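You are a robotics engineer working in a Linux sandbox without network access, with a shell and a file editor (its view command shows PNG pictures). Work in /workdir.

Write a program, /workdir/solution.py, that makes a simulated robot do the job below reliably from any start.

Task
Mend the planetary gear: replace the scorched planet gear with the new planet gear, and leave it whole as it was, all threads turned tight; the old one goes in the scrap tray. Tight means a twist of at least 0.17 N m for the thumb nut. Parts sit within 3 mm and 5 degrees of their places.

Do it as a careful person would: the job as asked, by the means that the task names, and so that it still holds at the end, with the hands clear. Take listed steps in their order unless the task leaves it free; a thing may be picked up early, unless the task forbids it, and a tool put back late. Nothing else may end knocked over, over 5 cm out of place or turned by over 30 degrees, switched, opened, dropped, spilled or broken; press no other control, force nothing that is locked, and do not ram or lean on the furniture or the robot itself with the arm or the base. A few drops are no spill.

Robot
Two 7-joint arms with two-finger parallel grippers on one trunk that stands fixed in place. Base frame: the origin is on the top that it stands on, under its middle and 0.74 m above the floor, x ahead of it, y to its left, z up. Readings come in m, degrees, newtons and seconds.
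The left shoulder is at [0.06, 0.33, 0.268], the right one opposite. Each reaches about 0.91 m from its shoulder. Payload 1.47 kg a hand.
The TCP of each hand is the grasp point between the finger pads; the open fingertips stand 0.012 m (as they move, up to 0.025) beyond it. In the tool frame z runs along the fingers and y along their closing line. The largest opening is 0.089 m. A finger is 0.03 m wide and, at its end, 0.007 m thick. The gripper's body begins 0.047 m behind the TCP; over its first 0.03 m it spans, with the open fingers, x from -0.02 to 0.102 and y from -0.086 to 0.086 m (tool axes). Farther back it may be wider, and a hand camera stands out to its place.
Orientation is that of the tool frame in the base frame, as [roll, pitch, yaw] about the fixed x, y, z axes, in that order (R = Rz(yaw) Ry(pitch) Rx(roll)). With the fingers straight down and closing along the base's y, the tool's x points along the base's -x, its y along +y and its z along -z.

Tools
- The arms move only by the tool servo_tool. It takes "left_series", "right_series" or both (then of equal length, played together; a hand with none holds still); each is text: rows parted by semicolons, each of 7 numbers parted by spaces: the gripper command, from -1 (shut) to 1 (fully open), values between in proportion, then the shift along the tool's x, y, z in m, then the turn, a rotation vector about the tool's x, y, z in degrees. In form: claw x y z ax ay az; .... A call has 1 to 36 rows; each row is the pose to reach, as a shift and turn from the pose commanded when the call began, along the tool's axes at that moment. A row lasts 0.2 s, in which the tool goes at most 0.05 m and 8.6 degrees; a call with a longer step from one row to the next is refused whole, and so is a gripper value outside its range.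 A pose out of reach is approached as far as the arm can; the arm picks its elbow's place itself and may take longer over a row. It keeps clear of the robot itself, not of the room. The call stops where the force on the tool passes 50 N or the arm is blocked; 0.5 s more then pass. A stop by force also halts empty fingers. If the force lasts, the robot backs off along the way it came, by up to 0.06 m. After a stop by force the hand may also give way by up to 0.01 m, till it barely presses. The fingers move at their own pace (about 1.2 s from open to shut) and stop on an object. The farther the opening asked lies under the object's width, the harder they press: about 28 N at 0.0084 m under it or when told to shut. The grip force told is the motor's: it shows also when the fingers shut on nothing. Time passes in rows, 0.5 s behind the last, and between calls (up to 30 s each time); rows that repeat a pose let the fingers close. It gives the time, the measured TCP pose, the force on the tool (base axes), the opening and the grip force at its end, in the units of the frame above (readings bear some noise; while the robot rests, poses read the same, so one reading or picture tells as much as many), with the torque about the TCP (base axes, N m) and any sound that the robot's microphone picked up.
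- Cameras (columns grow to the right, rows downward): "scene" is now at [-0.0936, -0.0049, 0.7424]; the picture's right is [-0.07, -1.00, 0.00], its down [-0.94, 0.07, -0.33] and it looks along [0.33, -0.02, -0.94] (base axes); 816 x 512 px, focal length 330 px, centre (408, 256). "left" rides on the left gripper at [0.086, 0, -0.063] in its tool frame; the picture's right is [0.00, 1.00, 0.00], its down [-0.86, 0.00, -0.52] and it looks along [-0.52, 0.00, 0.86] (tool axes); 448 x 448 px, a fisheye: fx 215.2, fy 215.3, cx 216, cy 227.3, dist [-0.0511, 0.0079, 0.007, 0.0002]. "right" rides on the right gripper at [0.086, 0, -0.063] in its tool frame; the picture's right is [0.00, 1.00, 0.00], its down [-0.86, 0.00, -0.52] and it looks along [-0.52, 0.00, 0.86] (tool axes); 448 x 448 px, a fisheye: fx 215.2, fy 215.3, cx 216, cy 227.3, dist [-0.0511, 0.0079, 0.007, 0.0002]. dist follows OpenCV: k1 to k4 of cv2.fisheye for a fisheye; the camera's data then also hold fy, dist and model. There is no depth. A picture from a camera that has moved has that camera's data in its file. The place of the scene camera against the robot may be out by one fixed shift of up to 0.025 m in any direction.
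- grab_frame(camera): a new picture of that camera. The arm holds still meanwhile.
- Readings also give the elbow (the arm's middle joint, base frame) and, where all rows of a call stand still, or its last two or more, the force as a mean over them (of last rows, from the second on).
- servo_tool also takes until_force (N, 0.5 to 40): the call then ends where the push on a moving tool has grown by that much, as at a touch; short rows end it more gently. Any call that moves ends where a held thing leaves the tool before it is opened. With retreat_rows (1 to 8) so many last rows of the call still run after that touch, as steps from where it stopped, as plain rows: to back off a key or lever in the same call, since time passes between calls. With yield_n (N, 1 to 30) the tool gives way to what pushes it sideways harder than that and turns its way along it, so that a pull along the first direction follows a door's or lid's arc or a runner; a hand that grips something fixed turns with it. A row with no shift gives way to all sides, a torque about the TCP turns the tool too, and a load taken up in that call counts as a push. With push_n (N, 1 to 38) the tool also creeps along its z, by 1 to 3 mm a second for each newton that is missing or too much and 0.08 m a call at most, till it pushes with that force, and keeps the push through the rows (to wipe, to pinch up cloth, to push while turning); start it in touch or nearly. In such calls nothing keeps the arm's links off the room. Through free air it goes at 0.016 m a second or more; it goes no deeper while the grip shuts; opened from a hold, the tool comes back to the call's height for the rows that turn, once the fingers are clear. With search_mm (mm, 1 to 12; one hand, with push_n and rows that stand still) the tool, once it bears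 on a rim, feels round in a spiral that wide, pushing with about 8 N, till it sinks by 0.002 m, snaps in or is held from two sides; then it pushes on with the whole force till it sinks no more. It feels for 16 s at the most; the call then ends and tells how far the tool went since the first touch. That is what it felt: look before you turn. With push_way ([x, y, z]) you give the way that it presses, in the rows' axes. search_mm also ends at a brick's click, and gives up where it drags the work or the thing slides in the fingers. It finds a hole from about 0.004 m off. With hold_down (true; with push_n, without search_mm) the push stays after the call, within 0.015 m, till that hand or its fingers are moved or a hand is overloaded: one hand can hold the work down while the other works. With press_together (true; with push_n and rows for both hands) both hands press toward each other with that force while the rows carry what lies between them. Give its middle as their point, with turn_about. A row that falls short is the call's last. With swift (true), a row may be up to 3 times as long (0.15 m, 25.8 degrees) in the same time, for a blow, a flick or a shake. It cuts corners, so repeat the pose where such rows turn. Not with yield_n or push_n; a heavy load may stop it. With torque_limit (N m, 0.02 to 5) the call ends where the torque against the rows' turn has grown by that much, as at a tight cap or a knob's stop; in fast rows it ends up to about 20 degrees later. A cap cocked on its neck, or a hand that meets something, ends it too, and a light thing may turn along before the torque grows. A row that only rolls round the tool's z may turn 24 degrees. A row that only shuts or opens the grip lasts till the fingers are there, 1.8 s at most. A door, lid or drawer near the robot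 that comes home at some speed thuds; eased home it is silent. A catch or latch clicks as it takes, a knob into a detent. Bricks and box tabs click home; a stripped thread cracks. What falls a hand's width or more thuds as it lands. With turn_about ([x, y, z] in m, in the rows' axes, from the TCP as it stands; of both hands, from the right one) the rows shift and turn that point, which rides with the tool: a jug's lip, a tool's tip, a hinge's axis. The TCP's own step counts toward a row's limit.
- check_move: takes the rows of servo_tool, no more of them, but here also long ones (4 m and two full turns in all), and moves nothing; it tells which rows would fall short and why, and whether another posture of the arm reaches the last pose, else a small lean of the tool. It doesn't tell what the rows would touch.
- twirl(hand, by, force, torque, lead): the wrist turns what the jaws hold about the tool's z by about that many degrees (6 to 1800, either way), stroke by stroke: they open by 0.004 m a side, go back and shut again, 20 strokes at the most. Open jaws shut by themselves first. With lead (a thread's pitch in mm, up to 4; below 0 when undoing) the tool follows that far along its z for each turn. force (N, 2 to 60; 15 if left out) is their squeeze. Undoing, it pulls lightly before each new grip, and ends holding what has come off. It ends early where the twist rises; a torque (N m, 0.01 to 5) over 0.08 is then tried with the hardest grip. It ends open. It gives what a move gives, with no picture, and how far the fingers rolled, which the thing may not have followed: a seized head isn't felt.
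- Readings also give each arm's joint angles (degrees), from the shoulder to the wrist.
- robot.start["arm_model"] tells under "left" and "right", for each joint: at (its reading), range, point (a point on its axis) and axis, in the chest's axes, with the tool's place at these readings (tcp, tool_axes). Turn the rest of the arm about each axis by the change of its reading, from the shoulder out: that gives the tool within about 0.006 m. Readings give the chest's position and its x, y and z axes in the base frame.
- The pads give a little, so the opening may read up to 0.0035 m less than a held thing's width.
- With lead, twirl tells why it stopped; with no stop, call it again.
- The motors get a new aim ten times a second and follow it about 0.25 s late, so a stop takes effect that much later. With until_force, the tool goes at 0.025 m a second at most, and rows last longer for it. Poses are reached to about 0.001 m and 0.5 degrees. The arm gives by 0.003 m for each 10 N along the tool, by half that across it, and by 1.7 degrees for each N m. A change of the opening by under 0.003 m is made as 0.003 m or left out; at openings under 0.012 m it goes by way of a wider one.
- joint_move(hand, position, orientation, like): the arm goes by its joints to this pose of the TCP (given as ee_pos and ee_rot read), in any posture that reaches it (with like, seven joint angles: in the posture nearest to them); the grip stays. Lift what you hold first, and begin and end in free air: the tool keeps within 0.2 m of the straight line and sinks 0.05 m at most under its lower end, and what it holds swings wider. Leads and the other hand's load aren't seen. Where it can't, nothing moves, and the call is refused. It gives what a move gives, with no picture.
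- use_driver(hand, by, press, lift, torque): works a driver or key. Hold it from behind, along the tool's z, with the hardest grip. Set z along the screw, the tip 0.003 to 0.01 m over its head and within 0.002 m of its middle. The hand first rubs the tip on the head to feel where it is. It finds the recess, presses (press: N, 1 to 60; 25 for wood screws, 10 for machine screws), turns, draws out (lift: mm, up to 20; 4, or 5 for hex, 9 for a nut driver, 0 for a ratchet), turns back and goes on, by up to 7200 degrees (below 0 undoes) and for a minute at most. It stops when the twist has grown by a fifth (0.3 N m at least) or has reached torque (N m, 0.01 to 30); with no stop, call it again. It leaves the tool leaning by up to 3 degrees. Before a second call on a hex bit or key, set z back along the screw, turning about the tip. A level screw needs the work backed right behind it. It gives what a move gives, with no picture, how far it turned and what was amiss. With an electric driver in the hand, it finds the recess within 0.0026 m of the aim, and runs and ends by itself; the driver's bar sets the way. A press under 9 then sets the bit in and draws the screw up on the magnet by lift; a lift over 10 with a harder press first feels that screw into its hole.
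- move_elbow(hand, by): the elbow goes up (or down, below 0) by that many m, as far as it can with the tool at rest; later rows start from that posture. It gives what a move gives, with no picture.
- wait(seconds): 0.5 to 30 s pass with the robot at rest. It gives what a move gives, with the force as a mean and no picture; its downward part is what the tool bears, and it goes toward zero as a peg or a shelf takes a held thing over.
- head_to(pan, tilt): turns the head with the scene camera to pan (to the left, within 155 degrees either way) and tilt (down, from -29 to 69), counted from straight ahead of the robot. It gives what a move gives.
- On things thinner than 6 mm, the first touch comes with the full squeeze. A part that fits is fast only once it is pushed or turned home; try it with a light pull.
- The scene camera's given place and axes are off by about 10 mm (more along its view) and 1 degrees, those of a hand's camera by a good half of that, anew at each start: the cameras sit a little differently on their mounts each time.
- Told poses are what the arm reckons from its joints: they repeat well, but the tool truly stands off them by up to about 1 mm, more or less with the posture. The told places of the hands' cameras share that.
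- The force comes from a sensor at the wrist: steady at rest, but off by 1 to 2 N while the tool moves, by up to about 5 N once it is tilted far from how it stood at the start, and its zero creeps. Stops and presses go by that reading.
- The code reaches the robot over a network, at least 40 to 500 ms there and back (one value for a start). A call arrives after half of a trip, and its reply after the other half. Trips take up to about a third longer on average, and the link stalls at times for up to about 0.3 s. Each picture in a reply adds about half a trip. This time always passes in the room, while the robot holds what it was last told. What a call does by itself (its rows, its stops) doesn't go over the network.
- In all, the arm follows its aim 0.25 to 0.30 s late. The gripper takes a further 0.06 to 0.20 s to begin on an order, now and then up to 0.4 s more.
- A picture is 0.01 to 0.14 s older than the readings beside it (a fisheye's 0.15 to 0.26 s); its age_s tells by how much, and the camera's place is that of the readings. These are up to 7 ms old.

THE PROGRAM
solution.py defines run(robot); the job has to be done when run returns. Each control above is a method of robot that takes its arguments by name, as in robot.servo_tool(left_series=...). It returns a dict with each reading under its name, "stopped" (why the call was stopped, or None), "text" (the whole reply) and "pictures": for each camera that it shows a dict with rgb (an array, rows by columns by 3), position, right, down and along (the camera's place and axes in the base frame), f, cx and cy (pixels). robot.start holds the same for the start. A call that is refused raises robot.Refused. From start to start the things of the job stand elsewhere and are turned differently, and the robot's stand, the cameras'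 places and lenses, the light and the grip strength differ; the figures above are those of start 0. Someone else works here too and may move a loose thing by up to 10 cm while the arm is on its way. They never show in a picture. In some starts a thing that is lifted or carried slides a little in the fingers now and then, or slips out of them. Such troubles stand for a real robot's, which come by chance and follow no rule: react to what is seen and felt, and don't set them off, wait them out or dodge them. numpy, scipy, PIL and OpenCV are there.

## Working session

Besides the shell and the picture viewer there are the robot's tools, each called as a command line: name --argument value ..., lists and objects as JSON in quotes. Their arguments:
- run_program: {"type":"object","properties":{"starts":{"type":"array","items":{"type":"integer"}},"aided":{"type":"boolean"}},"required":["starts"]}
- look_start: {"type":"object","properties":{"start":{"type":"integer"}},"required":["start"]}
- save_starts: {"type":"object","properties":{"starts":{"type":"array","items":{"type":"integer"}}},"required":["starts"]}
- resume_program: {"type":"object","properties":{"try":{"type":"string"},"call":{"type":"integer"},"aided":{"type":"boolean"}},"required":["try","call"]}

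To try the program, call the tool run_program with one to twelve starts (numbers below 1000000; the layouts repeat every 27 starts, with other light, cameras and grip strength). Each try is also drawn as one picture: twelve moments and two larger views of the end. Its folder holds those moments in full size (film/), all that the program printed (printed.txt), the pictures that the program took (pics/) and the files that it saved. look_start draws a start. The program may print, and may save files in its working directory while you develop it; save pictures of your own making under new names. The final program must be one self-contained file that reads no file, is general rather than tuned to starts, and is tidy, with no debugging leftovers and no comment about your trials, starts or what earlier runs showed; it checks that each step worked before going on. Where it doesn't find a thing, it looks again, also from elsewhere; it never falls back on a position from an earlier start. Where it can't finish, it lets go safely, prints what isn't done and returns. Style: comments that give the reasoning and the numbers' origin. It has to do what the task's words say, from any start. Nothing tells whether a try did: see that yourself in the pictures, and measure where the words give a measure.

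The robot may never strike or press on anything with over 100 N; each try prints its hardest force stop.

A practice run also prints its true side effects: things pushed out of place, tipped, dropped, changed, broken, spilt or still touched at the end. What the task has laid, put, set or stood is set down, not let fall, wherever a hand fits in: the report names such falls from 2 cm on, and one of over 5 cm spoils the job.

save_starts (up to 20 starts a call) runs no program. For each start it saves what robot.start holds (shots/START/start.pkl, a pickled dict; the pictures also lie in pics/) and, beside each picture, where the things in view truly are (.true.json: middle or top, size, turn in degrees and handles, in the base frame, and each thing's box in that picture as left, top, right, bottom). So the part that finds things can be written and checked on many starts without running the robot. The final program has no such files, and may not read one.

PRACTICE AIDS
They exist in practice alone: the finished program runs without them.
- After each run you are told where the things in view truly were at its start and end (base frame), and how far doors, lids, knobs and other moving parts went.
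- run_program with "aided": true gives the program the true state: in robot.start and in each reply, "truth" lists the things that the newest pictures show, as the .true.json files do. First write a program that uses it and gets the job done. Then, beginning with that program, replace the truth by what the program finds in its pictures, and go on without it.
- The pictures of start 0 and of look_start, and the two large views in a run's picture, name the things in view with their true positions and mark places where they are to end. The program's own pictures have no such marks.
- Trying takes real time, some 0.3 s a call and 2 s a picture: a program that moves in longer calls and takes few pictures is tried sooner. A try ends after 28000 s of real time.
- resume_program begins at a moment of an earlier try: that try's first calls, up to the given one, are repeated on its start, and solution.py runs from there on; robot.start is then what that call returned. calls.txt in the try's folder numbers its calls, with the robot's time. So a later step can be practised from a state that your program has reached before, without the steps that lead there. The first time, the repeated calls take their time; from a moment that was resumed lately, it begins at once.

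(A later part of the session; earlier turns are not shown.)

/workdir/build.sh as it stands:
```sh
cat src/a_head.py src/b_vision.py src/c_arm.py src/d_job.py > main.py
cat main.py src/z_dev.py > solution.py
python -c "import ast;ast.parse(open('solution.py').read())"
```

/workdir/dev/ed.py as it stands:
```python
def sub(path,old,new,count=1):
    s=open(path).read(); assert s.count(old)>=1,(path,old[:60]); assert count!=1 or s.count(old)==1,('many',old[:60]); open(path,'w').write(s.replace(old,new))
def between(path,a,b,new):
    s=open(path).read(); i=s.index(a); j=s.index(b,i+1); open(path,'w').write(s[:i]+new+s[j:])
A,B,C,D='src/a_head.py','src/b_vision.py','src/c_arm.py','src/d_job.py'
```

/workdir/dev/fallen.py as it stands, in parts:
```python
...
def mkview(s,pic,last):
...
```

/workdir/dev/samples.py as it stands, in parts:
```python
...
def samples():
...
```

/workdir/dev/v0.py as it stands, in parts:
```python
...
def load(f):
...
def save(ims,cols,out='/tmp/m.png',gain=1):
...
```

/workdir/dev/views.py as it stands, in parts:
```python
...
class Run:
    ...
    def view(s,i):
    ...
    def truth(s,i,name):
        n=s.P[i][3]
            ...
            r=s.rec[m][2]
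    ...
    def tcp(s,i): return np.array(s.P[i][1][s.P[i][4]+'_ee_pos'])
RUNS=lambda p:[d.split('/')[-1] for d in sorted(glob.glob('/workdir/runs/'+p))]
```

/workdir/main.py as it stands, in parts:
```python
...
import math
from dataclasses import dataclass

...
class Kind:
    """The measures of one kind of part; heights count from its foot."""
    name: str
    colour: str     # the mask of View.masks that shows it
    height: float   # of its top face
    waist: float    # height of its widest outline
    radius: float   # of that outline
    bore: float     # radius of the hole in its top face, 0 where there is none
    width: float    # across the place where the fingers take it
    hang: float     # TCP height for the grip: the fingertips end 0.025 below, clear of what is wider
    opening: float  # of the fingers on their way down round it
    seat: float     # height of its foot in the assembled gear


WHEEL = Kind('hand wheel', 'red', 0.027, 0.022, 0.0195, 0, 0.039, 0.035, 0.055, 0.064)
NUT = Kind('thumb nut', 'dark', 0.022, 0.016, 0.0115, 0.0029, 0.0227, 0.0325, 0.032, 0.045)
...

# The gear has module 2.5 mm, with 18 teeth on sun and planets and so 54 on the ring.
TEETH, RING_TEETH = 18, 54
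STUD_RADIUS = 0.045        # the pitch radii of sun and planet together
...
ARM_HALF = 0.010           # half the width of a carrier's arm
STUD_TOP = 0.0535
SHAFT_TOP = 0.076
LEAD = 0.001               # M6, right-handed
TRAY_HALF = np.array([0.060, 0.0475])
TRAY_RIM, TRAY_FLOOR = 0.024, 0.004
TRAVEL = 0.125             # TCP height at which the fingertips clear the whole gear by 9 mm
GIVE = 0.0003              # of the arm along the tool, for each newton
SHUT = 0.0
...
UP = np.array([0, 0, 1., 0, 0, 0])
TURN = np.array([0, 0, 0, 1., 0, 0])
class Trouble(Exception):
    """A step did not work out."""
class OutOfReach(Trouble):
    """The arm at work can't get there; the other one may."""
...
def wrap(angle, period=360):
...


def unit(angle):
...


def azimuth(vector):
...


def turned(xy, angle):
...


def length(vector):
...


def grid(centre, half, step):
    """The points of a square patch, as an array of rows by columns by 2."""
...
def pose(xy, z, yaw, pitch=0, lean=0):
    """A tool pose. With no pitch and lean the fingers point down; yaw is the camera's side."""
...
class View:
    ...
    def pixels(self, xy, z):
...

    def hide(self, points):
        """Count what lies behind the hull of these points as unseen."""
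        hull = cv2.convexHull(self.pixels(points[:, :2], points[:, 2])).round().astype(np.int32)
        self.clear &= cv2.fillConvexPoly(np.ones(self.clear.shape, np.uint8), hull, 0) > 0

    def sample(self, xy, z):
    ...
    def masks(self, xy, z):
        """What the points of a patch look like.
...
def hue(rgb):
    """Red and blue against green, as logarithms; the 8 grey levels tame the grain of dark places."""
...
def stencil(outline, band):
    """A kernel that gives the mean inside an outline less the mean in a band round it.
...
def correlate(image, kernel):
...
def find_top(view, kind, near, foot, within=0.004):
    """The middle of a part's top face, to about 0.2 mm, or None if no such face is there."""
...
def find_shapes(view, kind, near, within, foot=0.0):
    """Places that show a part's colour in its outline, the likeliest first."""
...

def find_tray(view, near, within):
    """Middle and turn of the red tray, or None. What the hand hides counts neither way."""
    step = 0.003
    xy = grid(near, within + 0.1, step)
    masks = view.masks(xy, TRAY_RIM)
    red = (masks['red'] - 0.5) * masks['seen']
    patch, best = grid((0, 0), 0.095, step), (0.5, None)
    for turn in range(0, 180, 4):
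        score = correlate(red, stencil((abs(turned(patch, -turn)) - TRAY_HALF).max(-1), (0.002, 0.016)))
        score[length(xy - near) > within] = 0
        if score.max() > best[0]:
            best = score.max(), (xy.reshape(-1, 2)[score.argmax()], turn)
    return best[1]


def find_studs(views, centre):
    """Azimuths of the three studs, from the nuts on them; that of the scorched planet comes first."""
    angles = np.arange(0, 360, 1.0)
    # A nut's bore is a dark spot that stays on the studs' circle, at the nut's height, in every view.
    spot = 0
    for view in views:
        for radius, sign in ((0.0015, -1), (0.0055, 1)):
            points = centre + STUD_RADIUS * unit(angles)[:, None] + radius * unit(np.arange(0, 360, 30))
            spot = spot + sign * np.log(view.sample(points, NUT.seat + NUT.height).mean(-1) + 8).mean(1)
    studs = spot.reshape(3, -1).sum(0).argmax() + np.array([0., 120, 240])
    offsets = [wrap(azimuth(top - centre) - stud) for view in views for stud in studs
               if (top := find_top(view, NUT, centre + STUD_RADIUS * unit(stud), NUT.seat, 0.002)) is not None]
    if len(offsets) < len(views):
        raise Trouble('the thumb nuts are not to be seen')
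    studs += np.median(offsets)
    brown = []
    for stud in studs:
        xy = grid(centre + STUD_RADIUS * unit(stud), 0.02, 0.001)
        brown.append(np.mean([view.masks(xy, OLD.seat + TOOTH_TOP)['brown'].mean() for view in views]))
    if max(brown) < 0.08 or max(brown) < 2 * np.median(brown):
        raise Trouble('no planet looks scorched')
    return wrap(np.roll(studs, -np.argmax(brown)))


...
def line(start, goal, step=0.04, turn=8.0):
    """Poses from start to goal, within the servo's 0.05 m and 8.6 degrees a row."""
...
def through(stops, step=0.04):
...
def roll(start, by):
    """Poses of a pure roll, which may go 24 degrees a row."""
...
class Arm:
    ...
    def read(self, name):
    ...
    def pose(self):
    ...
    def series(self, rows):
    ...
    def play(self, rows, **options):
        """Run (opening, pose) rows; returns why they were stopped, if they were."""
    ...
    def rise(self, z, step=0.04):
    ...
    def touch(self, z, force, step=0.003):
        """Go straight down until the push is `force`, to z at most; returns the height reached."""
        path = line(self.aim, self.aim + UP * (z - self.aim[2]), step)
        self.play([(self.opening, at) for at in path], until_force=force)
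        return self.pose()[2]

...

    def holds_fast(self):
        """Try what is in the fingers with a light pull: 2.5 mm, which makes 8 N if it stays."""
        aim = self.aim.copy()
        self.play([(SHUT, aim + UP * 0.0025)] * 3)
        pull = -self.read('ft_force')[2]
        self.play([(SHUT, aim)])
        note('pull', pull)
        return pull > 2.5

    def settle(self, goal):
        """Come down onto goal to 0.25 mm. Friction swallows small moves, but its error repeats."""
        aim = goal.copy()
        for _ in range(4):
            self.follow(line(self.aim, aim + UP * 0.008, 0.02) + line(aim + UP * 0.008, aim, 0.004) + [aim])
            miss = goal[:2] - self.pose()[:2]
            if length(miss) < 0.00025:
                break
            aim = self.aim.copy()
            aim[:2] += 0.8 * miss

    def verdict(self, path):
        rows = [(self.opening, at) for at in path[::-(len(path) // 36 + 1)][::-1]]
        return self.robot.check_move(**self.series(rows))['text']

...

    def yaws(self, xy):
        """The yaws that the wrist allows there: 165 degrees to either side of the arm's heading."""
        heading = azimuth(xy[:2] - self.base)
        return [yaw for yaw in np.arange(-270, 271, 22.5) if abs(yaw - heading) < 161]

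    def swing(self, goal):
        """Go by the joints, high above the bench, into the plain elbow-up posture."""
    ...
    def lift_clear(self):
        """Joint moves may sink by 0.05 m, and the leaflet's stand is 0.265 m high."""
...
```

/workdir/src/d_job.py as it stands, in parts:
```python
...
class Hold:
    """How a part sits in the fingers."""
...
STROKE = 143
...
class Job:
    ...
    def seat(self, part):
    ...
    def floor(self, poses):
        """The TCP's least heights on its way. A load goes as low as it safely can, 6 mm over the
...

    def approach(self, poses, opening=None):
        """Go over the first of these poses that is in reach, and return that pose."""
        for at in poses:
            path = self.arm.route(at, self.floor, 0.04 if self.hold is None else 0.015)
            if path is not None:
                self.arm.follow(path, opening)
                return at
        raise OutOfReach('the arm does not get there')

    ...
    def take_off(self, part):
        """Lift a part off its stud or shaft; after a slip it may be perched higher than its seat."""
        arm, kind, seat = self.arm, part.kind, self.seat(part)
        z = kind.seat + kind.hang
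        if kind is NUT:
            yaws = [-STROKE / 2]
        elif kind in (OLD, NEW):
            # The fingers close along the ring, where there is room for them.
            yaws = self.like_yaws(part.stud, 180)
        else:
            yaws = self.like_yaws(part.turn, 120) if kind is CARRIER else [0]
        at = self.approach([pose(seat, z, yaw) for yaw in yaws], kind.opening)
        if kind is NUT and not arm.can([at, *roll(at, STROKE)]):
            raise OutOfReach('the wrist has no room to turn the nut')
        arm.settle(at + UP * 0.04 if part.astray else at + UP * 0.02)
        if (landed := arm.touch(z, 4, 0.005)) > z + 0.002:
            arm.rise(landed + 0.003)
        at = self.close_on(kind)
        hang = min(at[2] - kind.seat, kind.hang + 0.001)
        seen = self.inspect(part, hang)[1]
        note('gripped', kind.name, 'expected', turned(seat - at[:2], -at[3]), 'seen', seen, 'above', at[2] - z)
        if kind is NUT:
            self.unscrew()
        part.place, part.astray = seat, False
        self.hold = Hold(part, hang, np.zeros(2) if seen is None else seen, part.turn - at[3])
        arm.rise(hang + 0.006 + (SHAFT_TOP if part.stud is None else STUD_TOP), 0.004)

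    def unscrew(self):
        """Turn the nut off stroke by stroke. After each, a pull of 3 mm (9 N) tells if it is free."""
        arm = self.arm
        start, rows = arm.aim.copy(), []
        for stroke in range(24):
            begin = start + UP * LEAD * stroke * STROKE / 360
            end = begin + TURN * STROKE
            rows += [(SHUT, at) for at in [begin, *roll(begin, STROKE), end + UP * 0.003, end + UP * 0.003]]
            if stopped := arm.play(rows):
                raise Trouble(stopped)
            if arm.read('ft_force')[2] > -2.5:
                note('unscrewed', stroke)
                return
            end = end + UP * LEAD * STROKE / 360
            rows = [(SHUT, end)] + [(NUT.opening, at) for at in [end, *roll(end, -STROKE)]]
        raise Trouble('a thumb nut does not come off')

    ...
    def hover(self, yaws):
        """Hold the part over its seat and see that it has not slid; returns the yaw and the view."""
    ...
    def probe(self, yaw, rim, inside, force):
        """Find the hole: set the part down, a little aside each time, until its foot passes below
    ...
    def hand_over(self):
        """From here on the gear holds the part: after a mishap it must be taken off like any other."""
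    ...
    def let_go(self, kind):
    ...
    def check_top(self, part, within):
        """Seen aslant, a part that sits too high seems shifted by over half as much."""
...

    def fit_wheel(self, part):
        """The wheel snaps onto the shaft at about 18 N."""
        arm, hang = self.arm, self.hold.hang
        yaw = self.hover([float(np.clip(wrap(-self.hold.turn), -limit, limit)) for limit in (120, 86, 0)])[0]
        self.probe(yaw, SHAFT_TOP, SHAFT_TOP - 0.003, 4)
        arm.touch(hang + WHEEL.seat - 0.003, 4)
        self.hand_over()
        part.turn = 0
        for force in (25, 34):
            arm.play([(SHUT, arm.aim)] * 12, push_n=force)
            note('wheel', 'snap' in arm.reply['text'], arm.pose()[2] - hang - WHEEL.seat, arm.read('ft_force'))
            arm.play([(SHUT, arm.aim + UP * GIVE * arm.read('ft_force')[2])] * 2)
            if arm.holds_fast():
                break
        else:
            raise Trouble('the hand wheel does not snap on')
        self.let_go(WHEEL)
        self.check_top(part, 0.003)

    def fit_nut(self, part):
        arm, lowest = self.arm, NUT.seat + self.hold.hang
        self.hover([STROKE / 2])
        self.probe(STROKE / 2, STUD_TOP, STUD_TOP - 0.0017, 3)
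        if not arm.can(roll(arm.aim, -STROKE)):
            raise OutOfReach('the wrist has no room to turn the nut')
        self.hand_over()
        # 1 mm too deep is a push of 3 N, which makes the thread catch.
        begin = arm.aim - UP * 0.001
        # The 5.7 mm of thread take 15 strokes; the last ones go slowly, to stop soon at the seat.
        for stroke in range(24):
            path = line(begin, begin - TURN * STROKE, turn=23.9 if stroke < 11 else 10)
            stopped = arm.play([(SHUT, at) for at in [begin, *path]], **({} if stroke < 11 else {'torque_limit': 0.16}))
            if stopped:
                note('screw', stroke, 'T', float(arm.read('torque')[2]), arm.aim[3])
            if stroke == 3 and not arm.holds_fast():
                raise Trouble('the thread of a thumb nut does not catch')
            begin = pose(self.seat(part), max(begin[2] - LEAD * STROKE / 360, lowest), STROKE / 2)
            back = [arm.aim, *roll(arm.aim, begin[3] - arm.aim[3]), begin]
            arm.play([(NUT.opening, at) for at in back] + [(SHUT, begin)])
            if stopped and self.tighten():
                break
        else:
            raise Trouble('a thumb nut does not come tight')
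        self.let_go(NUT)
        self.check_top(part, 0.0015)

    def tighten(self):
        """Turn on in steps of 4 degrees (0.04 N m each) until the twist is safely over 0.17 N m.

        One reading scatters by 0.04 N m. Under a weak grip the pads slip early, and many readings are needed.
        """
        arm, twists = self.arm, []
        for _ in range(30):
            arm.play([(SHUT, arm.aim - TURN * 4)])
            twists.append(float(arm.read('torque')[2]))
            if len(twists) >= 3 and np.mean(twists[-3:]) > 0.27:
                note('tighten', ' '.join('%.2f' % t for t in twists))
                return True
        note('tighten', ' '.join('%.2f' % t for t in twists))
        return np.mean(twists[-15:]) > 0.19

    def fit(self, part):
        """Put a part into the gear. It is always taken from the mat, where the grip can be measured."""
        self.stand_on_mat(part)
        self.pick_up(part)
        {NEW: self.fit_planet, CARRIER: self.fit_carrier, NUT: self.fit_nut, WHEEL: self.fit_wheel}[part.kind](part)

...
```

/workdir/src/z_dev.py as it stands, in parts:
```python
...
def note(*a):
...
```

View /workdir/start0/pics/000_scene.png

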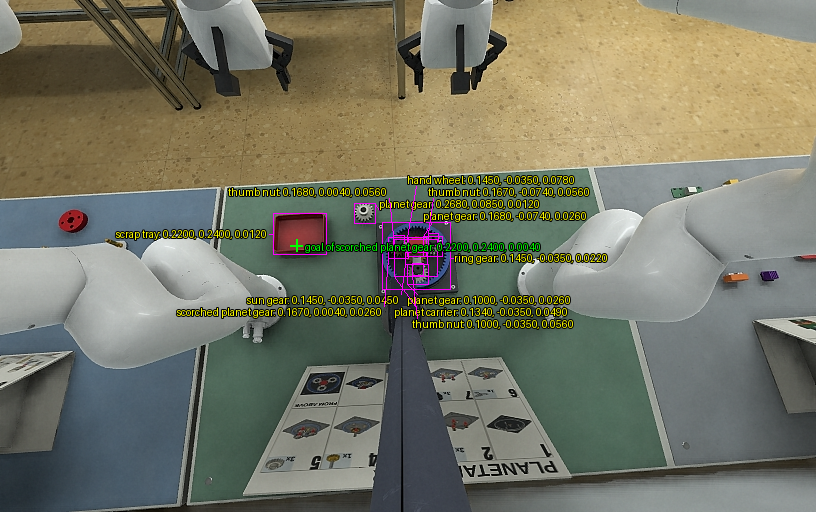

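```bash
cd /workdir && python - <<'E'
import sys; sys.path.insert(0,'dev')
from ed import *
# 1 holds_fast
between(C,"    def holds_fast(self):","    def settle(",'''    def holds_fast(self):
        """Try what is in the fingers with a light pull. The pads take up some 3 mm before it is felt."""
        aim = self.aim.copy()
        for lift in (0.002, 0.0035, 0.005, 0.0065, 0.008):
            self.play([(SHUT, aim + UP * lift)] * 3)
            if self.read('ft_force')[2] < -4.5:
                note('fast at', lift, self.read('ft_force')[2])
                self.play([(SHUT, aim)])
                return True
        return False

''')
# 2 force-limited lift
sub(C,'''        """Go straight down until the push is `force`, to z at most; returns the height reached."""''',
      '''        """Go straight down or up until `force` is against it, to z at most; returns the height reached."""''')
sub(D,'''        part.place, part.astray = seat, False
        self.hold = Hold(part, hang, np.zeros(2) if seen is None else seen, part.turn - at[3])
        arm.rise(hang + 0.006 + (SHAFT_TOP if part.stud is None else STUD_TOP), 0.004)
''','''        part.place, part.astray = seat, False
        self.hold = Hold(part, hang, np.zeros(2) if seen is None else seen, part.turn - at[3])
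        clear = hang + 0.006 + (SHAFT_TOP if part.stud is None else STUD_TOP)
        # Only the wheel is a push fit; anything else that resists is left where it is.
        if arm.touch(clear, 32 if kind is WHEEL else 10, 0.004) < clear - 0.003:
            self.hand_over()
            raise Trouble(f'the {kind.name} sticks')
''')
sub(D,"            if arm.read('ft_force')[2] > -2.5:\n","            if arm.read('ft_force')[2] > -2.5 and not arm.holds_fast():\n")
sub(D,"After each, a pull of 3 mm (9 N) tells if it is free.","After each, a light pull tells if it is free.")
# wheel
between(D,"    def fit_wheel(","    def fit_nut(",'''    def fit_wheel(self, part):
        """The wheel snaps onto the shaft at about 18 N; at 27 N the pads would slip down it."""
        arm, hang = self.arm, self.hold.hang
        yaw = self.hover([float(np.clip(wrap(-self.hold.turn), -limit, limit)) for limit in (120, 86, 0)])[0]
        self.probe(yaw, SHAFT_TOP, SHAFT_TOP - 0.003, 4)
        arm.touch(hang + WHEEL.seat - 0.003, 4)
        arm.play([(SHUT, arm.aim)] * 12, push_n=24)
        snapped = 'snap' in arm.reply['text']
        note('wheel', snapped, arm.pose()[2] - hang - WHEEL.seat, arm.read('ft_force'))
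        arm.play([(SHUT, arm.aim + UP * GIVE * arm.read('ft_force')[2])] * 2)
        if not snapped and not arm.holds_fast():
            raise Trouble('the hand wheel does not snap on')
        self.hand_over()
        part.turn = 0
        self.let_go(WHEEL)
        self.check_top(part, 0.003)

''')
between(D,"    def fit_nut(","    def fit(self",'''    def fit_nut(self, part):
        arm, hold = self.arm, self.hold
        self.hover([STROKE / 2])
        self.probe(STROKE / 2, STUD_TOP, STUD_TOP - 0.0017, 3)
        if not arm.can(roll(arm.aim, -STROKE)):
            raise OutOfReach('the wrist has no room to turn the nut')
        self.hand_over()
        # 1 mm too deep is a push of 3 N, which makes the thread catch.
        begin = arm.aim - UP * 0.001
        # The 5.7 mm of thread take 15 strokes; the last ones go slowly, to stop soon at the seat.
        for stroke in range(24):
            path = line(begin, begin - TURN * STROKE, turn=23.9 if stroke < 11 else 10)
            stopped = arm.play([(SHUT, at) for at in [begin, *path]], **({} if stroke < 11 else {'torque_limit': 0.16}))
            if stroke == 3 and not arm.holds_fast():
                self.hold, part.place = hold, self.seat(part)
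                raise Trouble('the thread of a thumb nut does not catch')
            begin = pose(self.seat(part), max(begin[2] - LEAD * STROKE / 360, NUT.seat + hold.hang), STROKE / 2)
            self.wind_back(begin)
            if stopped:
                note('screw', stroke)
                if self.tighten():
                    break
                self.wind_back(begin)
        else:
            raise Trouble('a thumb nut does not come tight')
        self.let_go(NUT)
        self.check_top(part, 0.0015)

    def wind_back(self, begin):
        """Let go of the nut, turn the wrist back and grip anew."""
        arm = self.arm
        back = [arm.aim, *roll(arm.aim, begin[3] - arm.aim[3]), begin]
        arm.play([(NUT.opening, at) for at in back] + [(SHUT, begin)])

    def tighten(self):
        """Turn on in steps of 4 degrees (0.04 N m each) until the twist is safely over 0.17 N m.

        A reading scatters by 0.02 N m and may be off by 0.03. Under a weak grip the pads ride over
        the nut's facets, so there it is the peak that counts.
        """
        arm, twists, peak = self.arm, [0], 0
        for step in range(30):
            arm.play([(SHUT, arm.aim - TURN * 4)])
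            twists.append(float(arm.read('torque')[2]))
            peak = max(peak, np.mean(twists[-2:]))
            if peak > (0.265 if step < 20 else 0.225):
                note('tighten', ' '.join('%.2f' % t for t in twists))
                return True
        note('tighten FAILED', ' '.join('%.2f' % t for t in twists))
        return False

''')
# 3 tray
between(B,"def find_tray(","def find_studs(",'''def find_tray(view, near, within):
    """Middle and turn of the red tray, or None. What the hand hides counts neither way."""
    step = 0.003
    xy = grid(near, within + 0.1, step)
    # Seen aslant, only the tray's own outline is red both at the rim's height and at the foot's.
    rim, foot = view.masks(xy, TRAY_RIM), view.masks(xy, 0.002)
    seen = rim['seen'] & foot['seen']
    red = seen & rim['red'] & foot['red']
    patch, best = grid((0, 0), 0.095, step), (0.65, None)
    for turn in range(0, 180, 4):
        kernel = stencil((abs(turned(patch, -turn)) - TRAY_HALF).max(-1), (0.001, 0.014))
        inside, round_it = (correlate(red, part) / (correlate(seen, part) + 0.02)
                            for part in (kernel.clip(0), -kernel.clip(max=0)))
        score = (inside - round_it) * (correlate(seen, kernel.clip(0)) > 0.3) * (length(xy - near) < within)
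        if score.max() > best[0]:
            best = score.max(), (xy.reshape(-1, 2)[score.argmax()], turn)
    return best[1]


''')
# 5 opening in check_move
between(C,"    def verdict(","    def yaws(",'''    def verdict(self, path, opening):
        rows = [(opening, at) for at in path[::-(len(path) // 36 + 1)][::-1]]
        return self.robot.check_move(**self.series(rows))['text']

    def can(self, path):
        return 'every row is in reach' in self.verdict(path, self.opening)

    def route(self, goal, opening, floor, step):
        """A way that keeps above floor(poses) and ends over goal, from where goal can be reached.

        Near the robot's own body the tool may have to turn last, first, or up over the gear.
        """
        start, hub = self.aim, [*self.centre, TRAVEL]
        for via in ([], [np.r_[goal[:3], start[3:]]], [np.r_[start[:3], goal[3:]]],
                    [np.r_[hub, start[3:]], np.r_[hub, goal[3:]]]):
            across = np.array([start, *through([start, *via, goal], step)])
            across[:, 2] = np.maximum(across[:, 2], ndimage.maximum_filter1d(floor(across), 3))
            path = through([start, *across])
            verdict = self.verdict(path + line(across[-1], goal), opening)
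            if 'every row is in reach' in verdict:
                return path
            if 'no clear posture' in verdict:
                break
        return None

''')
sub(D,'''    def approach(self, poses, opening=None):''','''    def approach(self, poses, opening=SHUT):''')
sub(D,"self.arm.route(at, self.floor,","self.arm.route(at, opening, self.floor,")
E
grep -n "approach(" src/d_job.py; grep -h REFUSED runs/021*/log.txt | cut -c1-220; grep -n -B3 -A3 "found no way" runs/021*/log.txt | cut -c1-150 | head -20
```

```text
142:    def approach(self, poses, opening=SHUT):
181:                    self.approach([pose(self.arm.centre + shift * unit(yaw), z, yaw)], WIDE)
194:                over = self.approach(self.ranked(poses, kind), WIDE)
256:        at = self.approach([pose(seat, z, yaw) for yaw in yaws], kind.opening)
349:                at = self.approach([at for at, depth in zip(poses, self.crowding(poses, kind)) if depth < 0.008])
415:                at = self.approach(self.tray_poses(*tray))
442:        at = self.approach([hold.tool_pose(self.seat(hold.part), kind.seat, yaw) for yaw in yaws])
1222s c591 p65 REFUSED servo_tool row 1 steps farther than a row can; nothing moved
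 825s c436 p49 REFUSED servo_tool row 1 steps farther than a row can; nothing moved
 593s c338 p52 REFUSED joint_move it found no way there; nothing moved
runs/021_start22/log.txt-42- 582s c312 p51 in tray 0.1276
runs/021_start22/log.txt-43- 586s c316 p52 moved scorched planet [0.1920 0.1749] [0.1483 0.2477]
runs/021_start22/log.txt-44- 586s c334 p52 MISHAP scorched planet OutOfReach('the arm does not get there')
runs/021_start22/log.txt:45: 593s c338 p52 REFUSED joint_move it found no way there; nothing moved
runs/021_start22/log.txt:46: 593s c338 p52 MISHAP scorched planet Refused('it found no way there; nothing moved')
runs/021_start22/log.txt-47- 644s c400 p63 MISHAP scorched planet OutOfReach('the arm does not get there')
runs/021_start22/log.txt-48- 663s c424 p63 MISHAP scorched planet OutOfReach('the arm does not get there')
runs/021_start22/log.txt-49- 683s c444 p63 MISHAP scorched planet OutOfReach('the arm does not get there')
```

```bash
cd /workdir && cat dev/drop_test2.py dev/samples.py dev/rec.py; cp /tmp/samples.pkl dev/samples.pkl; ls -la dev/samples.pkl; df -h . | tail -1
```

```text
def run(robot):
    job = Job(robot)
    job.survey()
    arm = job.arm
    rng = np.random.default_rng(int(abs(robot.start['pictures']['scene']['position'][0]) * 1e7) % 100000)
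    note('MOUNT', ' '.join('%.6f' % v for v in [*arm.mount, *arm.centre, *arm.mat, *job.studs]), arm.hand)
    names = {WHEEL: 'hand wheel', NUT: 'thumb nut', CARRIER: 'planet carrier', OLD: 'scorched planet gear', NEW: 'planet gear'}

    def truth(part, near):
        others = [p.place if p.place is not None else job.seat(p) for p in job.parts if p is not part and p.kind is part.kind]
        ts = [t for t in arm.reply['truth'] if t['name'] == names[part.kind] and t['centre'][2] > 0
              and all(length(np.array(t['centre'][:2]) - o) > 0.004 for o in others)
              and not (part.kind is NEW and any(length(np.array(t['centre']) - [*(arm.centre + STUD_RADIUS * unit(s)), 0.026]) < 0.003 for s in job.studs[1:]))]
        return min(ts, key=lambda t: length(np.array(t['centre'][:2]) - near), default=None)

    def sample(part, xy, move):
        job.above(pose(xy - move * 3, TRAVEL, 0))
        arm.play([(SHUT if i < 1 else 0.07, arm.aim + np.array([*(move * (i + 1)), 0, 0, 0, 0])) for i in range(3)])
        job.hold = None
        arm.fingers(WIDE)
        arm.rise(0.2)
        arm.look()
        arm.reply = robot.wait(seconds=2)
        t = truth(part, xy)
        if t is None:
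            note('LOST', part.kind.name)
            return False
        first = _STATE['pic'] + 1
        c = np.array(t['centre'])
        for z, yaw in ((0.14, 0), (0.14, 80), (0.14, -80), (0.115, -40), (0.115, 40)):
            path = arm.route(pose(c + rng.normal(0, 0.005, 3), z + max(c[2] - 0.03, 0), yaw), arm.centre)
            if path is not None:
                arm.follow(path)
                arm.look()
        t = truth(part, c[:2]) or t
        note('SAMPLE', part.kind.name, '|', first, _STATE['pic'], '|', *[float(v) for v in t['centre']], t['tilt'], t['yaw'])
        part.place = np.array(t['centre'][:2])
        return t

    def regrab(part, t):
        c = np.array(t['centre'])
        if part.kind is CARRIER:
            found = [find_top(arm.look(), CARRIER, c[:2], c[2] - 0.01, 0.016)]
            if found[0] is None:
                return False
            c[:2] = found[0]
        opening = {WHEEL: 0.055, NUT: 0.038}.get(part.kind, 0.046)
        for yaw in (0, 60, -60):
            job.travel(pose(c, TRAVEL + 0.02, yaw), opening)
            arm.touch(c[2] + 0.018, 3, 0.005)
            arm.rise(arm.aim[2] + 0.001)
            gap = arm.fingers(SHUT)
            note('regrab', gap, arm.pose()[2] - 0.025 - c[2])
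            if gap > 0.011:
                arm.opening = 1e-6
                arm.play([(1e-6, at) for at in line(arm.aim, pose(arm.aim, TRAVEL, arm.aim[3]), 0.01)])
                if arm.read('finger_gap') > 0.011:
                    return True
                return False
            arm.fingers(opening)
            arm.rise(TRAVEL + 0.02)
        return False

    nuts = [job.nuts[k] for k in rng.permutation(3)]
    for part in [job.wheel, *nuts, job.carrier, job.old, job.new]:
        try:
            if part is job.new:
                job.pick_up(part)
            else:
                job.take_off(part)
            held = True
            for k in range(2):
                xy = job.seat(part) + rng.normal(0, 0.003, 2) if k == 0 else arm.centre + rng.uniform(0.04, 0.09) * unit(rng.uniform(-110, 110))
                t = sample(part, xy, np.zeros(2) if k == 0 else np.array([rng.uniform(-0.01, 0.01), 0]))
                held = t and regrab(part, t)
                if not held:
                    break
            if held:
                spot = next(job.free_spots(CARRIER if part.kind is CARRIER else NEW))
                job.above(pose(spot, TRAVEL, 0))
                arm.touch(0.027, 2, 0.005)
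                arm.fingers(0.06)
                job.bench.mark(spot, part.kind.radius + 0.005, False)
                part.place = spot
                arm.rise(TRAVEL)
        except Trouble as e:
            note('TROUBLE', part.kind.name, str(e))
            job.hold = None
            arm.fingers(0.05)
            arm.play([(0.05, at) for at in line(arm.aim, pose(arm.aim, 0.14, arm.aim[3]))])
import sys; sys.path.insert(0,'/workdir/dev')
from rec import *
def samples():
    out=[]
    for d in sorted(glob.glob('/workdir/runs/020_*')):
        P=None
        for l in open(d+'/log.txt'):
            if 'MOUNT' in l:
                v=l.split('MOUNT')[1].split(); hand=v[-1]; v=np.array(v[:-1],float)
                rec=record(d.split('/')[-1]); P=pictures(rec)
            if 'SAMPLE' in l:
                name,pics,t=l.split('SAMPLE ')[1].split(' | ')
                a,b=map(int,pics.split()); t=np.array(t.split(),float)
                out.append(dict(run=d.split('/')[-1],name=name,pics=[(P[i][0],P[i][1]) for i in range(a-1,b+1)],truth=P[b][2],t=t,mount=v[:6],centre=v[6:8],mat=v[8:10],studs=v[10:],hand=hand,start=rec[0][2]))
    return out
if __name__=='__main__':
    S=samples(); pickle.dump(S,open('/tmp/samples.pkl','wb'))
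    import collections
    for name in sorted({s['name'] for s in S}):
        print(name,' '.join('(%d,%d,%d)'%(np.linalg.norm(s['t'][:2]-s['centre'])*1000,s['t'][2]*1000,s['t'][3]) for s in S if s['name']==name))
import pickle,sys,glob,numpy as np,cv2
sys.path[:0]=['/workdir','/workdir/dev']
from v0 import save
np.set_printoptions(linewidth=200,suppress=True,precision=2)
def record(d):
    out=[]; f=open(glob.glob(f'/workdir/runs/{d}')[0]+'/record.pkl','rb')
    while True:
        try: out.append(pickle.load(f))
        except EOFError: return out
def pictures(rec):
    """1-based list of (picture, last reading, truth, call number)"""
    out=[None]; last=rec[0][2]
    for n,(name,kw,r) in enumerate(rec):
        if isinstance(r,dict) and 'left_ee_pos' in r: last=r
        if name=='grab_frame': out.append((r['pictures'][kw['camera']],last,r.get('truth'),n,kw['camera']))
    return out
-rw-r--r-- 1 agent agent 359245187 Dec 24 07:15 dev/samples.pkl
/dev/vda        252G  6.1G   76G   8% /
```

```bash
cd /workdir && python - <<'E'
import sys; sys.path.insert(0,'dev')
from ed import *
between(C,"    def swing(","    def lift_clear(",'''    def swing(self, goal):
        """Go by the joints, high above the bench, into the plain elbow-up posture."""
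        heading = azimuth(goal[:2] - self.base)
        # The robot's search for a way is a matter of chance, so a refusal is not final.
        for _ in range(4):
            with contextlib.suppress(self.robot.Refused):
                self.reply = self.robot.joint_move(
                    hand=self.hand, position=goal[:3].tolist(), orientation=[180, 0, float(wrap(goal[3]))],
                    like=[-self.side * heading, -25, 0, 115, 0, 80, self.side * (goal[3] - heading)])
                if length(self.pose()[:3] - goal[:3]) < 0.01:
                    self.aim, self.samples = goal.copy(), 4
                    return
        self.aim = self.pose()
        raise Trouble(f'the {self.hand} arm did not swing round')

''')
E
sh build.sh; cat > /tmp/t3.py <<'E'
import sys; sys.path.insert(0,'/workdir/dev')
from views import *
good=[];bad=[]
for d in RUNS('021_*'):
    R=Run(d)
    for i in range(12,len(R.P)):
        if R.P[i][4]!=R.hand or R.P[i][1][R.hand+'_finger_gap']<0.035: continue
        v=R.view(i); T=[np.array(t['centre']) for t in R.truth(i,'thumb nut')]
        for place in find_shapes(v,NUT,R.tcp(i)[:2],0.2):
            c=find_top(v,NUT,place,0,0.006)
            if c is None: continue
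            xy=grid(c,0.03,0.001); m=v.masks(xy,NUT.height); r=length(xy-c)
            f=[m['dark'][(r>a)&(r<b)].mean() for a,b in((0.004,0.007),(0.007,0.010))]
            m0=v.masks(xy,0.016); f.append(m0['mat'][(r>0.016)&(r<0.03)&m0['seen']].mean())
            ok=any(length(t[:2]-c)<0.004 and t[2]<0.013 for t in T)
            (good if ok else bad).append((*f,length(c-R.centre),length(c-R.tcp(i)[:2]),R.tcp(i)[2]))
good=np.array(good);bad=np.array(bad)
print(len(good),len(bad)); print(np.percentile(good,[0,1,5,50],axis=0)); print(bad[np.argsort(-bad[:,:2].min(1))][:20])
E
time python /tmp/t3.py
```

```text
764 254
[[0.28 0.03 0.7  0.13 0.   0.07]
 [1.   0.84 0.75 0.13 0.   0.07]
 [1.   0.94 0.77 0.14 0.   0.07]
 [1.   1.   1.   0.16 0.11 0.16]]
[[1.   1.   0.26 0.07 0.11 0.2 ]
 [1.   1.   0.27 0.07 0.11 0.2 ]
 [1.   1.   0.26 0.07 0.11 0.2 ]
 [1.   1.   0.25 0.07 0.11 0.2 ]
 [1.   1.   0.26 0.07 0.11 0.2 ]
 [1.   1.   0.25 0.07 0.11 0.2 ]
 [1.   1.   0.55 0.15 0.19 0.2 ]
 [1.   1.   0.57 0.15 0.19 0.2 ]
 [1.   1.   0.54 0.15 0.19 0.2 ]
 [0.93 0.96 0.44 0.1  0.1  0.12]
 [0.92 0.97 0.47 0.1  0.1  0.1 ]
 [0.93 0.91 0.44 0.1  0.1  0.12]
 [0.9  1.   0.56 0.12 0.07 0.07]
 [0.97 0.89 0.48 0.11 0.08 0.07]
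 [0.89 0.94 0.58 0.12 0.05 0.12]
 [0.89 1.   0.59 0.12 0.06 0.08]
 [0.87 0.97 0.64 0.12 0.06 0.07]
 [0.88 0.87 0.48 0.11 0.08 0.07]
 [0.86 0.98 0.64 0.13 0.06 0.12]
 [0.85 0.9  0.49 0.12 0.15 0.12]]
real	0m48.814s
user	0m47.489s
sys	0m1.232s
```

```bash
cd /workdir && cat > dev/show_s.py <<'E'
import sys; sys.path.insert(0,'/workdir/dev')
from fallen import *
S=pickle.load(open('dev/samples.pkl','rb')); ims=[]
for s in S:
    if s['name'] in sys.argv[1:] and len(s['pics'])>3:
        v=mkview(s,*s['pics'][1]); c=s['t'][:3]; u=v.pixels(c[:2],c[2])
        im=cv2.resize(cv2.getRectSubPix(v.picture['rgb'],(200,200),tuple(map(float,u))),(200,200))
        cv2.putText(im,'%d z%d'%(s['t'][3],s['t'][2]*1e3),(3,14),0,0.5,(255,255,0),1); cv2.circle(im,(100,100),2,(255,0,255),-1)
        ims.append(im)
save(ims,7)
E
python dev/show_s.py 'new planet' 'carrier' 'scorched planet'
```

```text
(no output)
```

View /tmp/m.png

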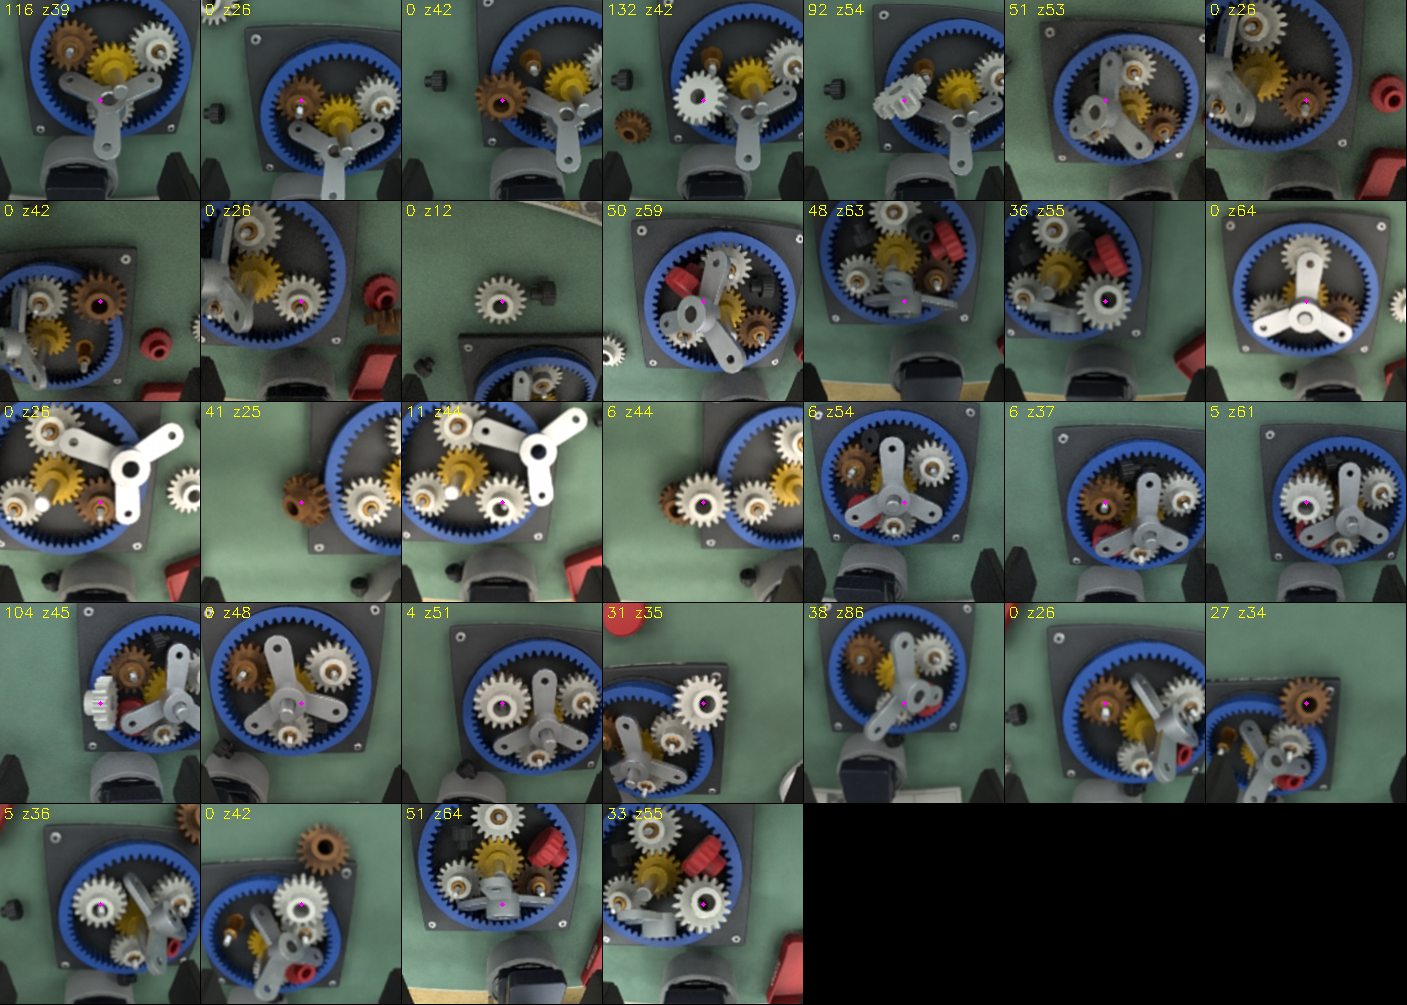

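```bash
cd /workdir && python - <<'E'
import sys; sys.path.insert(0,'dev')
from ed import *
sub(A,'''    seat: float     # height of its foot in the assembled gear
''','''    seat: float     # height of its foot in the assembled gear
    stack: tuple    # its round pieces: radius, bottom and top of each
''')
between(A,"WHEEL = Kind(","# The gear has module",'''WHEEL = Kind('hand wheel', 'red', 0.027, 0.022, 0.0195, 0, 0.039, 0.035, 0.055, 0.064,
             ((0.010, 0, 0.015), (0.0195, 0.015, 0.027)))
NUT = Kind('thumb nut', 'dark', 0.022, 0.016, 0.0115, 0.0029, 0.0227, 0.0325, 0.032, 0.045,
           ((0.0063, 0, 0.010), (0.0114, 0.010, 0.022)))
CARRIER = Kind('carrier', 'grey', 0.020, 0.005, 0.055, 0.0062, 0.030, 0.033, 0.040, 0.039,
               ((0.015, 0, 0.020),))
NEW = Kind('new planet', 'light', 0.024, 0.011, 0.023, 0.0069, 0.0238, 0.0422, 0.034, 0.014,
           ((0.0235, 0, 0.012), (0.012, 0.012, 0.024)))
OLD = replace(NEW, name='scorched planet', colour='brown')

''')
sub(A,"from dataclasses import dataclass","from dataclasses import dataclass, replace")
sub(B,'''    def hide(self, points):''','''    def cast(self, points, z):
        """Where the camera's rays through these points meet the level z."""
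        rays = points - self.place
        return self.place[:2] + rays[..., :2] * (z - self.place[2]) / rays[..., 2:]

    def hide(self, points):''')
E
cat > dev/lie.py <<'E'
def solid(kind):
    """The corners of a part's convex pieces, counted from its middle."""
    def drum(centres, radius, *levels):
        rim = radius * unit(np.arange(0, 360, 20 * len(centres)))
        return [(*xy, z - kind.height / 2) for z in levels for centre in centres for xy in centre + rim]

    arms = [drum([0, STUD_RADIUS * unit(angle)], ARM_HALF, 0, kind.waist) for angle in (0, 120, 240)]
    return np.array([drum([0], *piece) for piece in kind.stack] + (arms if kind is CARRIER else []))


def match_solid(views, kind, places, turns, band):
    """The place and turn at which a part's outlines best cover its colour, and how much of them it fills."""
    near = places.mean((0, 1))
    reach = (places - near)[..., 0].max()
    step = max(reach / 25, kind.radius / 20)
    xy = grid(near, kind.radius + 0.015 + 1.5 * reach, step)
    half = round((kind.radius + 0.016) / step)
    pieces, best = solid(kind), (-np.inf, None, None, 0)
    seen = [(view, EVID(view, xy, near[2], kind), ((view.cast(places, near[2]) - xy[0, 0]) / step).astype(np.float32)[..., ::-1].copy())
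            for view in views]
    for turn in turns:
        points, score, area = pieces @ turn.as_matrix().T, 0, 0
        for view, colour, cells in seen:
            shape = np.zeros((2 * half + 1,) * 2, np.uint8)
            for piece in (view.cast(near + points, near[2]) - near[:2]) / step + half:
                cv2.fillConvexPoly(shape, cv2.convexHull((8 * piece[:, ::-1]).astype(np.int32)), 1, shift=3)
            kernel = shape.astype(np.float32)
            if band:
                round_it = ndimage.binary_dilation(shape, iterations=round(0.009 / step)) & ~ndimage.binary_dilation(shape)
                kernel -= round_it * (band * shape.sum() / round_it.sum())
            score, area = score + cv2.remap(correlate(colour, kernel), cells, None, cv2.INTER_LINEAR), area + shape.sum()
        # Nothing lies below the mat.
        score[places[..., 2] + points[..., 2].min() < -0.001] = -np.inf
        if score.max() > best[0]:
            best = score.max(), places.reshape(-1, 3)[score.argmax()], turn, score.max() / area
    return best[1:]


def box(middle, reach, step, levels):
    return np.concatenate([np.dstack([xy, np.full(xy.shape[:2], z)]) for xy in [grid(middle, reach, step)] for z in levels])


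def attitudes(kind, step):
    """Turns that cover all the ways a part may lie."""
    return [Rotation.from_euler('ZYZ', [way, tilt, spin - way], degrees=True)
            for tilt in range(0, 61 if kind is CARRIER else 181, step)
            for way in np.linspace(0, 360, 1 + int(360 / step * math.sin(math.radians(tilt))), endpoint=False)
            for spin in (range(0, 120, 15) if kind is CARRIER else [0])]


def find_lying(views, kind, near):
    place, turn, share0 = match_solid(views, kind, box(near, 0.08, 0.004, np.arange(0.011, 0.08, 0.004)), attitudes(kind, 30), BAND)
    place, turn, share = match_solid(views, kind, box(place, 0.01, 0.002, place[2] + np.arange(-0.014, 0.015, 0.002)), attitudes(kind, 20), 0)
    for step in (10, 5):
        turns = [Rotation.from_rotvec(np.array(by) * step, degrees=True) * turn for by in itertools.product((-1, 0, 1), repeat=3)]
        place, turn, share = match_solid(views, kind, box(place, 0.004, 0.001, place[2] + np.arange(-0.005, 0.006, 0.001)), turns, 0)
    return place, turn, share, share0
E
cat > dev/lie_test.py <<'E'
import sys,time,itertools; sys.path.insert(0,'/workdir/dev')
from fallen import mkview,save,pickle
from main import *
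import os
BAND=float(os.environ.get('BAND',1)); DK=float(os.environ.get('DK',0))
def EVID(view,xy,z,kind):
    m=view.masks(xy,z); e=m[kind.colour]
    rgb=cv2.GaussianBlur(view.sample(xy,z),(0,0),0.7)
    if not hasattr(view,'level'):
        view.level=np.median(view.rgb[...,1][length(hue(cv2.blur(view.rgb,(3,3)))-view.mat)<0.12])
    light=rgb[...,1]/view.level
    if kind is CARRIER: e=m['grey']&(light>0.7)
    if kind is NEW: e=m['grey']&(light>0.9)
    if kind is NUT: e=(m['grey']&(light<0.9))|(light<DK)
    return (2.*e-1)*m['seen']
exec(open('/workdir/dev/lie.py').read())
KINDS={k.name:k for k in (WHEEL,NUT,CARRIER,NEW,OLD)}
TN={'hand wheel':WHEEL,'thumb nut':NUT,'planet carrier':CARRIER,'scorched planet gear':OLD,'planet gear':NEW}
def draw(views,kind,c,R):
    out=[]
    for v in views:
        u=v.pixels(c[:2],c[2]); half=int(215*(kind.radius+0.02)/length(c-v.place)); k=150/(2*half+1)
        im=cv2.resize(cv2.getRectSubPix(v.picture['rgb'],(2*half+1,)*2,tuple(map(float,u))),(150,150),interpolation=cv2.INTER_CUBIC)
        im=(255*(im/255.)**0.7).astype(np.uint8)
        pts=solid(kind)@R.as_matrix().T+c
        for piece in (v.pixels(pts[...,:2],pts[...,2])-u+half+0.5)*k-0.5: cv2.polylines(im,[cv2.convexHull(piece.round().astype(np.int32))],True,(255,255,0),1)
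        out.append(im)
    return out
if __name__=='__main__':
    S=pickle.load(open('/workdir/dev/samples.pkl','rb')); name=sys.argv[1]; ims=[]
    rng=np.random.default_rng(0)
    for s in [s for s in S if s['name']==name and len(s['pics'])>3]:
        kind=KINDS[name]; c0=s['t'][:3]
        if kind is NUT and c0[2]>0.013: continue
        views=[mkview(s,*p) for p in s['pics'][1:4]]; t0=time.time()
        for t in s['truth']:
            k=TN.get(t['name']); c=np.array(t.get('centre',[0,0,0]))
            if k and length(c-c0)>0.003 and (k is kind or {k,kind}<={NEW,CARRIER}) and not (k is CARRIER and t['tilt']>5):
                if k is CARRIER: continue
                for v in views:
                    for piece in solid(k): v.hide(piece*1.1+c)
        c,R,share,share0=find_lying(views,kind,c0[:2]+rng.uniform(-.03,.03,2))
        tilt=np.degrees(np.arccos(np.clip(R.as_matrix()[2,2],-1,1)))
        print('r%3d z%2d tilt%3d | err'%(length(s['t'][:2]-s['centre'])*1e3,s['t'][2]*1e3,s['t'][3]),np.round((c-c0)*1e3),'tilt %3d share %.2f %.2f %.1fs'%(tilt,share,share0,time.time()-t0))
        ims+=draw(views[:3],kind,c,R)
    save(ims,9)
E
sh build.sh; python dev/lie_test.py 'new planet'
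```

```text
r 48 z42 tilt132 | err [1. 0. 3.] tilt 120 share 0.66 1.23 1.0s
r 59 z54 tilt 92 | err [0. 1. 3.] tilt  89 share 0.83 1.18 1.0s
r 46 z26 tilt  0 | err [-1.  5.  1.] tilt  34 share 0.54 1.12 1.0s
r139 z12 tilt  0 | err [-3.  3.  7.] tilt  21 share 0.50 1.05 1.0s
r 47 z55 tilt 36 | err [ 1. -2.  2.] tilt  59 share 0.63 1.38 1.0s
r 42 z44 tilt 11 | err [-3.  1.  1.] tilt  35 share 0.69 1.26 0.7s
r 92 z44 tilt  6 | err [-3.  1.  5.] tilt  19 share 0.56 1.29 0.7s
r 47 z61 tilt  5 | err [-1.  2.  4.] tilt  25 share 0.63 1.40 0.6s
r 69 z45 tilt104 | err [1. 1. 2.] tilt  97 share 0.62 1.36 0.6s
r 48 z51 tilt  4 | err [-2.  1.  4.] tilt  21 share 0.57 1.27 0.6s
r 93 z35 tilt 31 | err [-3.  4. -4.] tilt 132 share 0.54 1.02 0.7s
r 45 z36 tilt  5 | err [-2.  1.  3.] tilt  20 share 0.65 1.19 0.7s
r 69 z42 tilt  0 | err [ 2. -1. -9.] tilt 154 share 0.49 0.98 0.8s
r 46 z55 tilt 33 | err [-0. -3.  1.] tilt  46 share 0.60 1.43 0.8s
```

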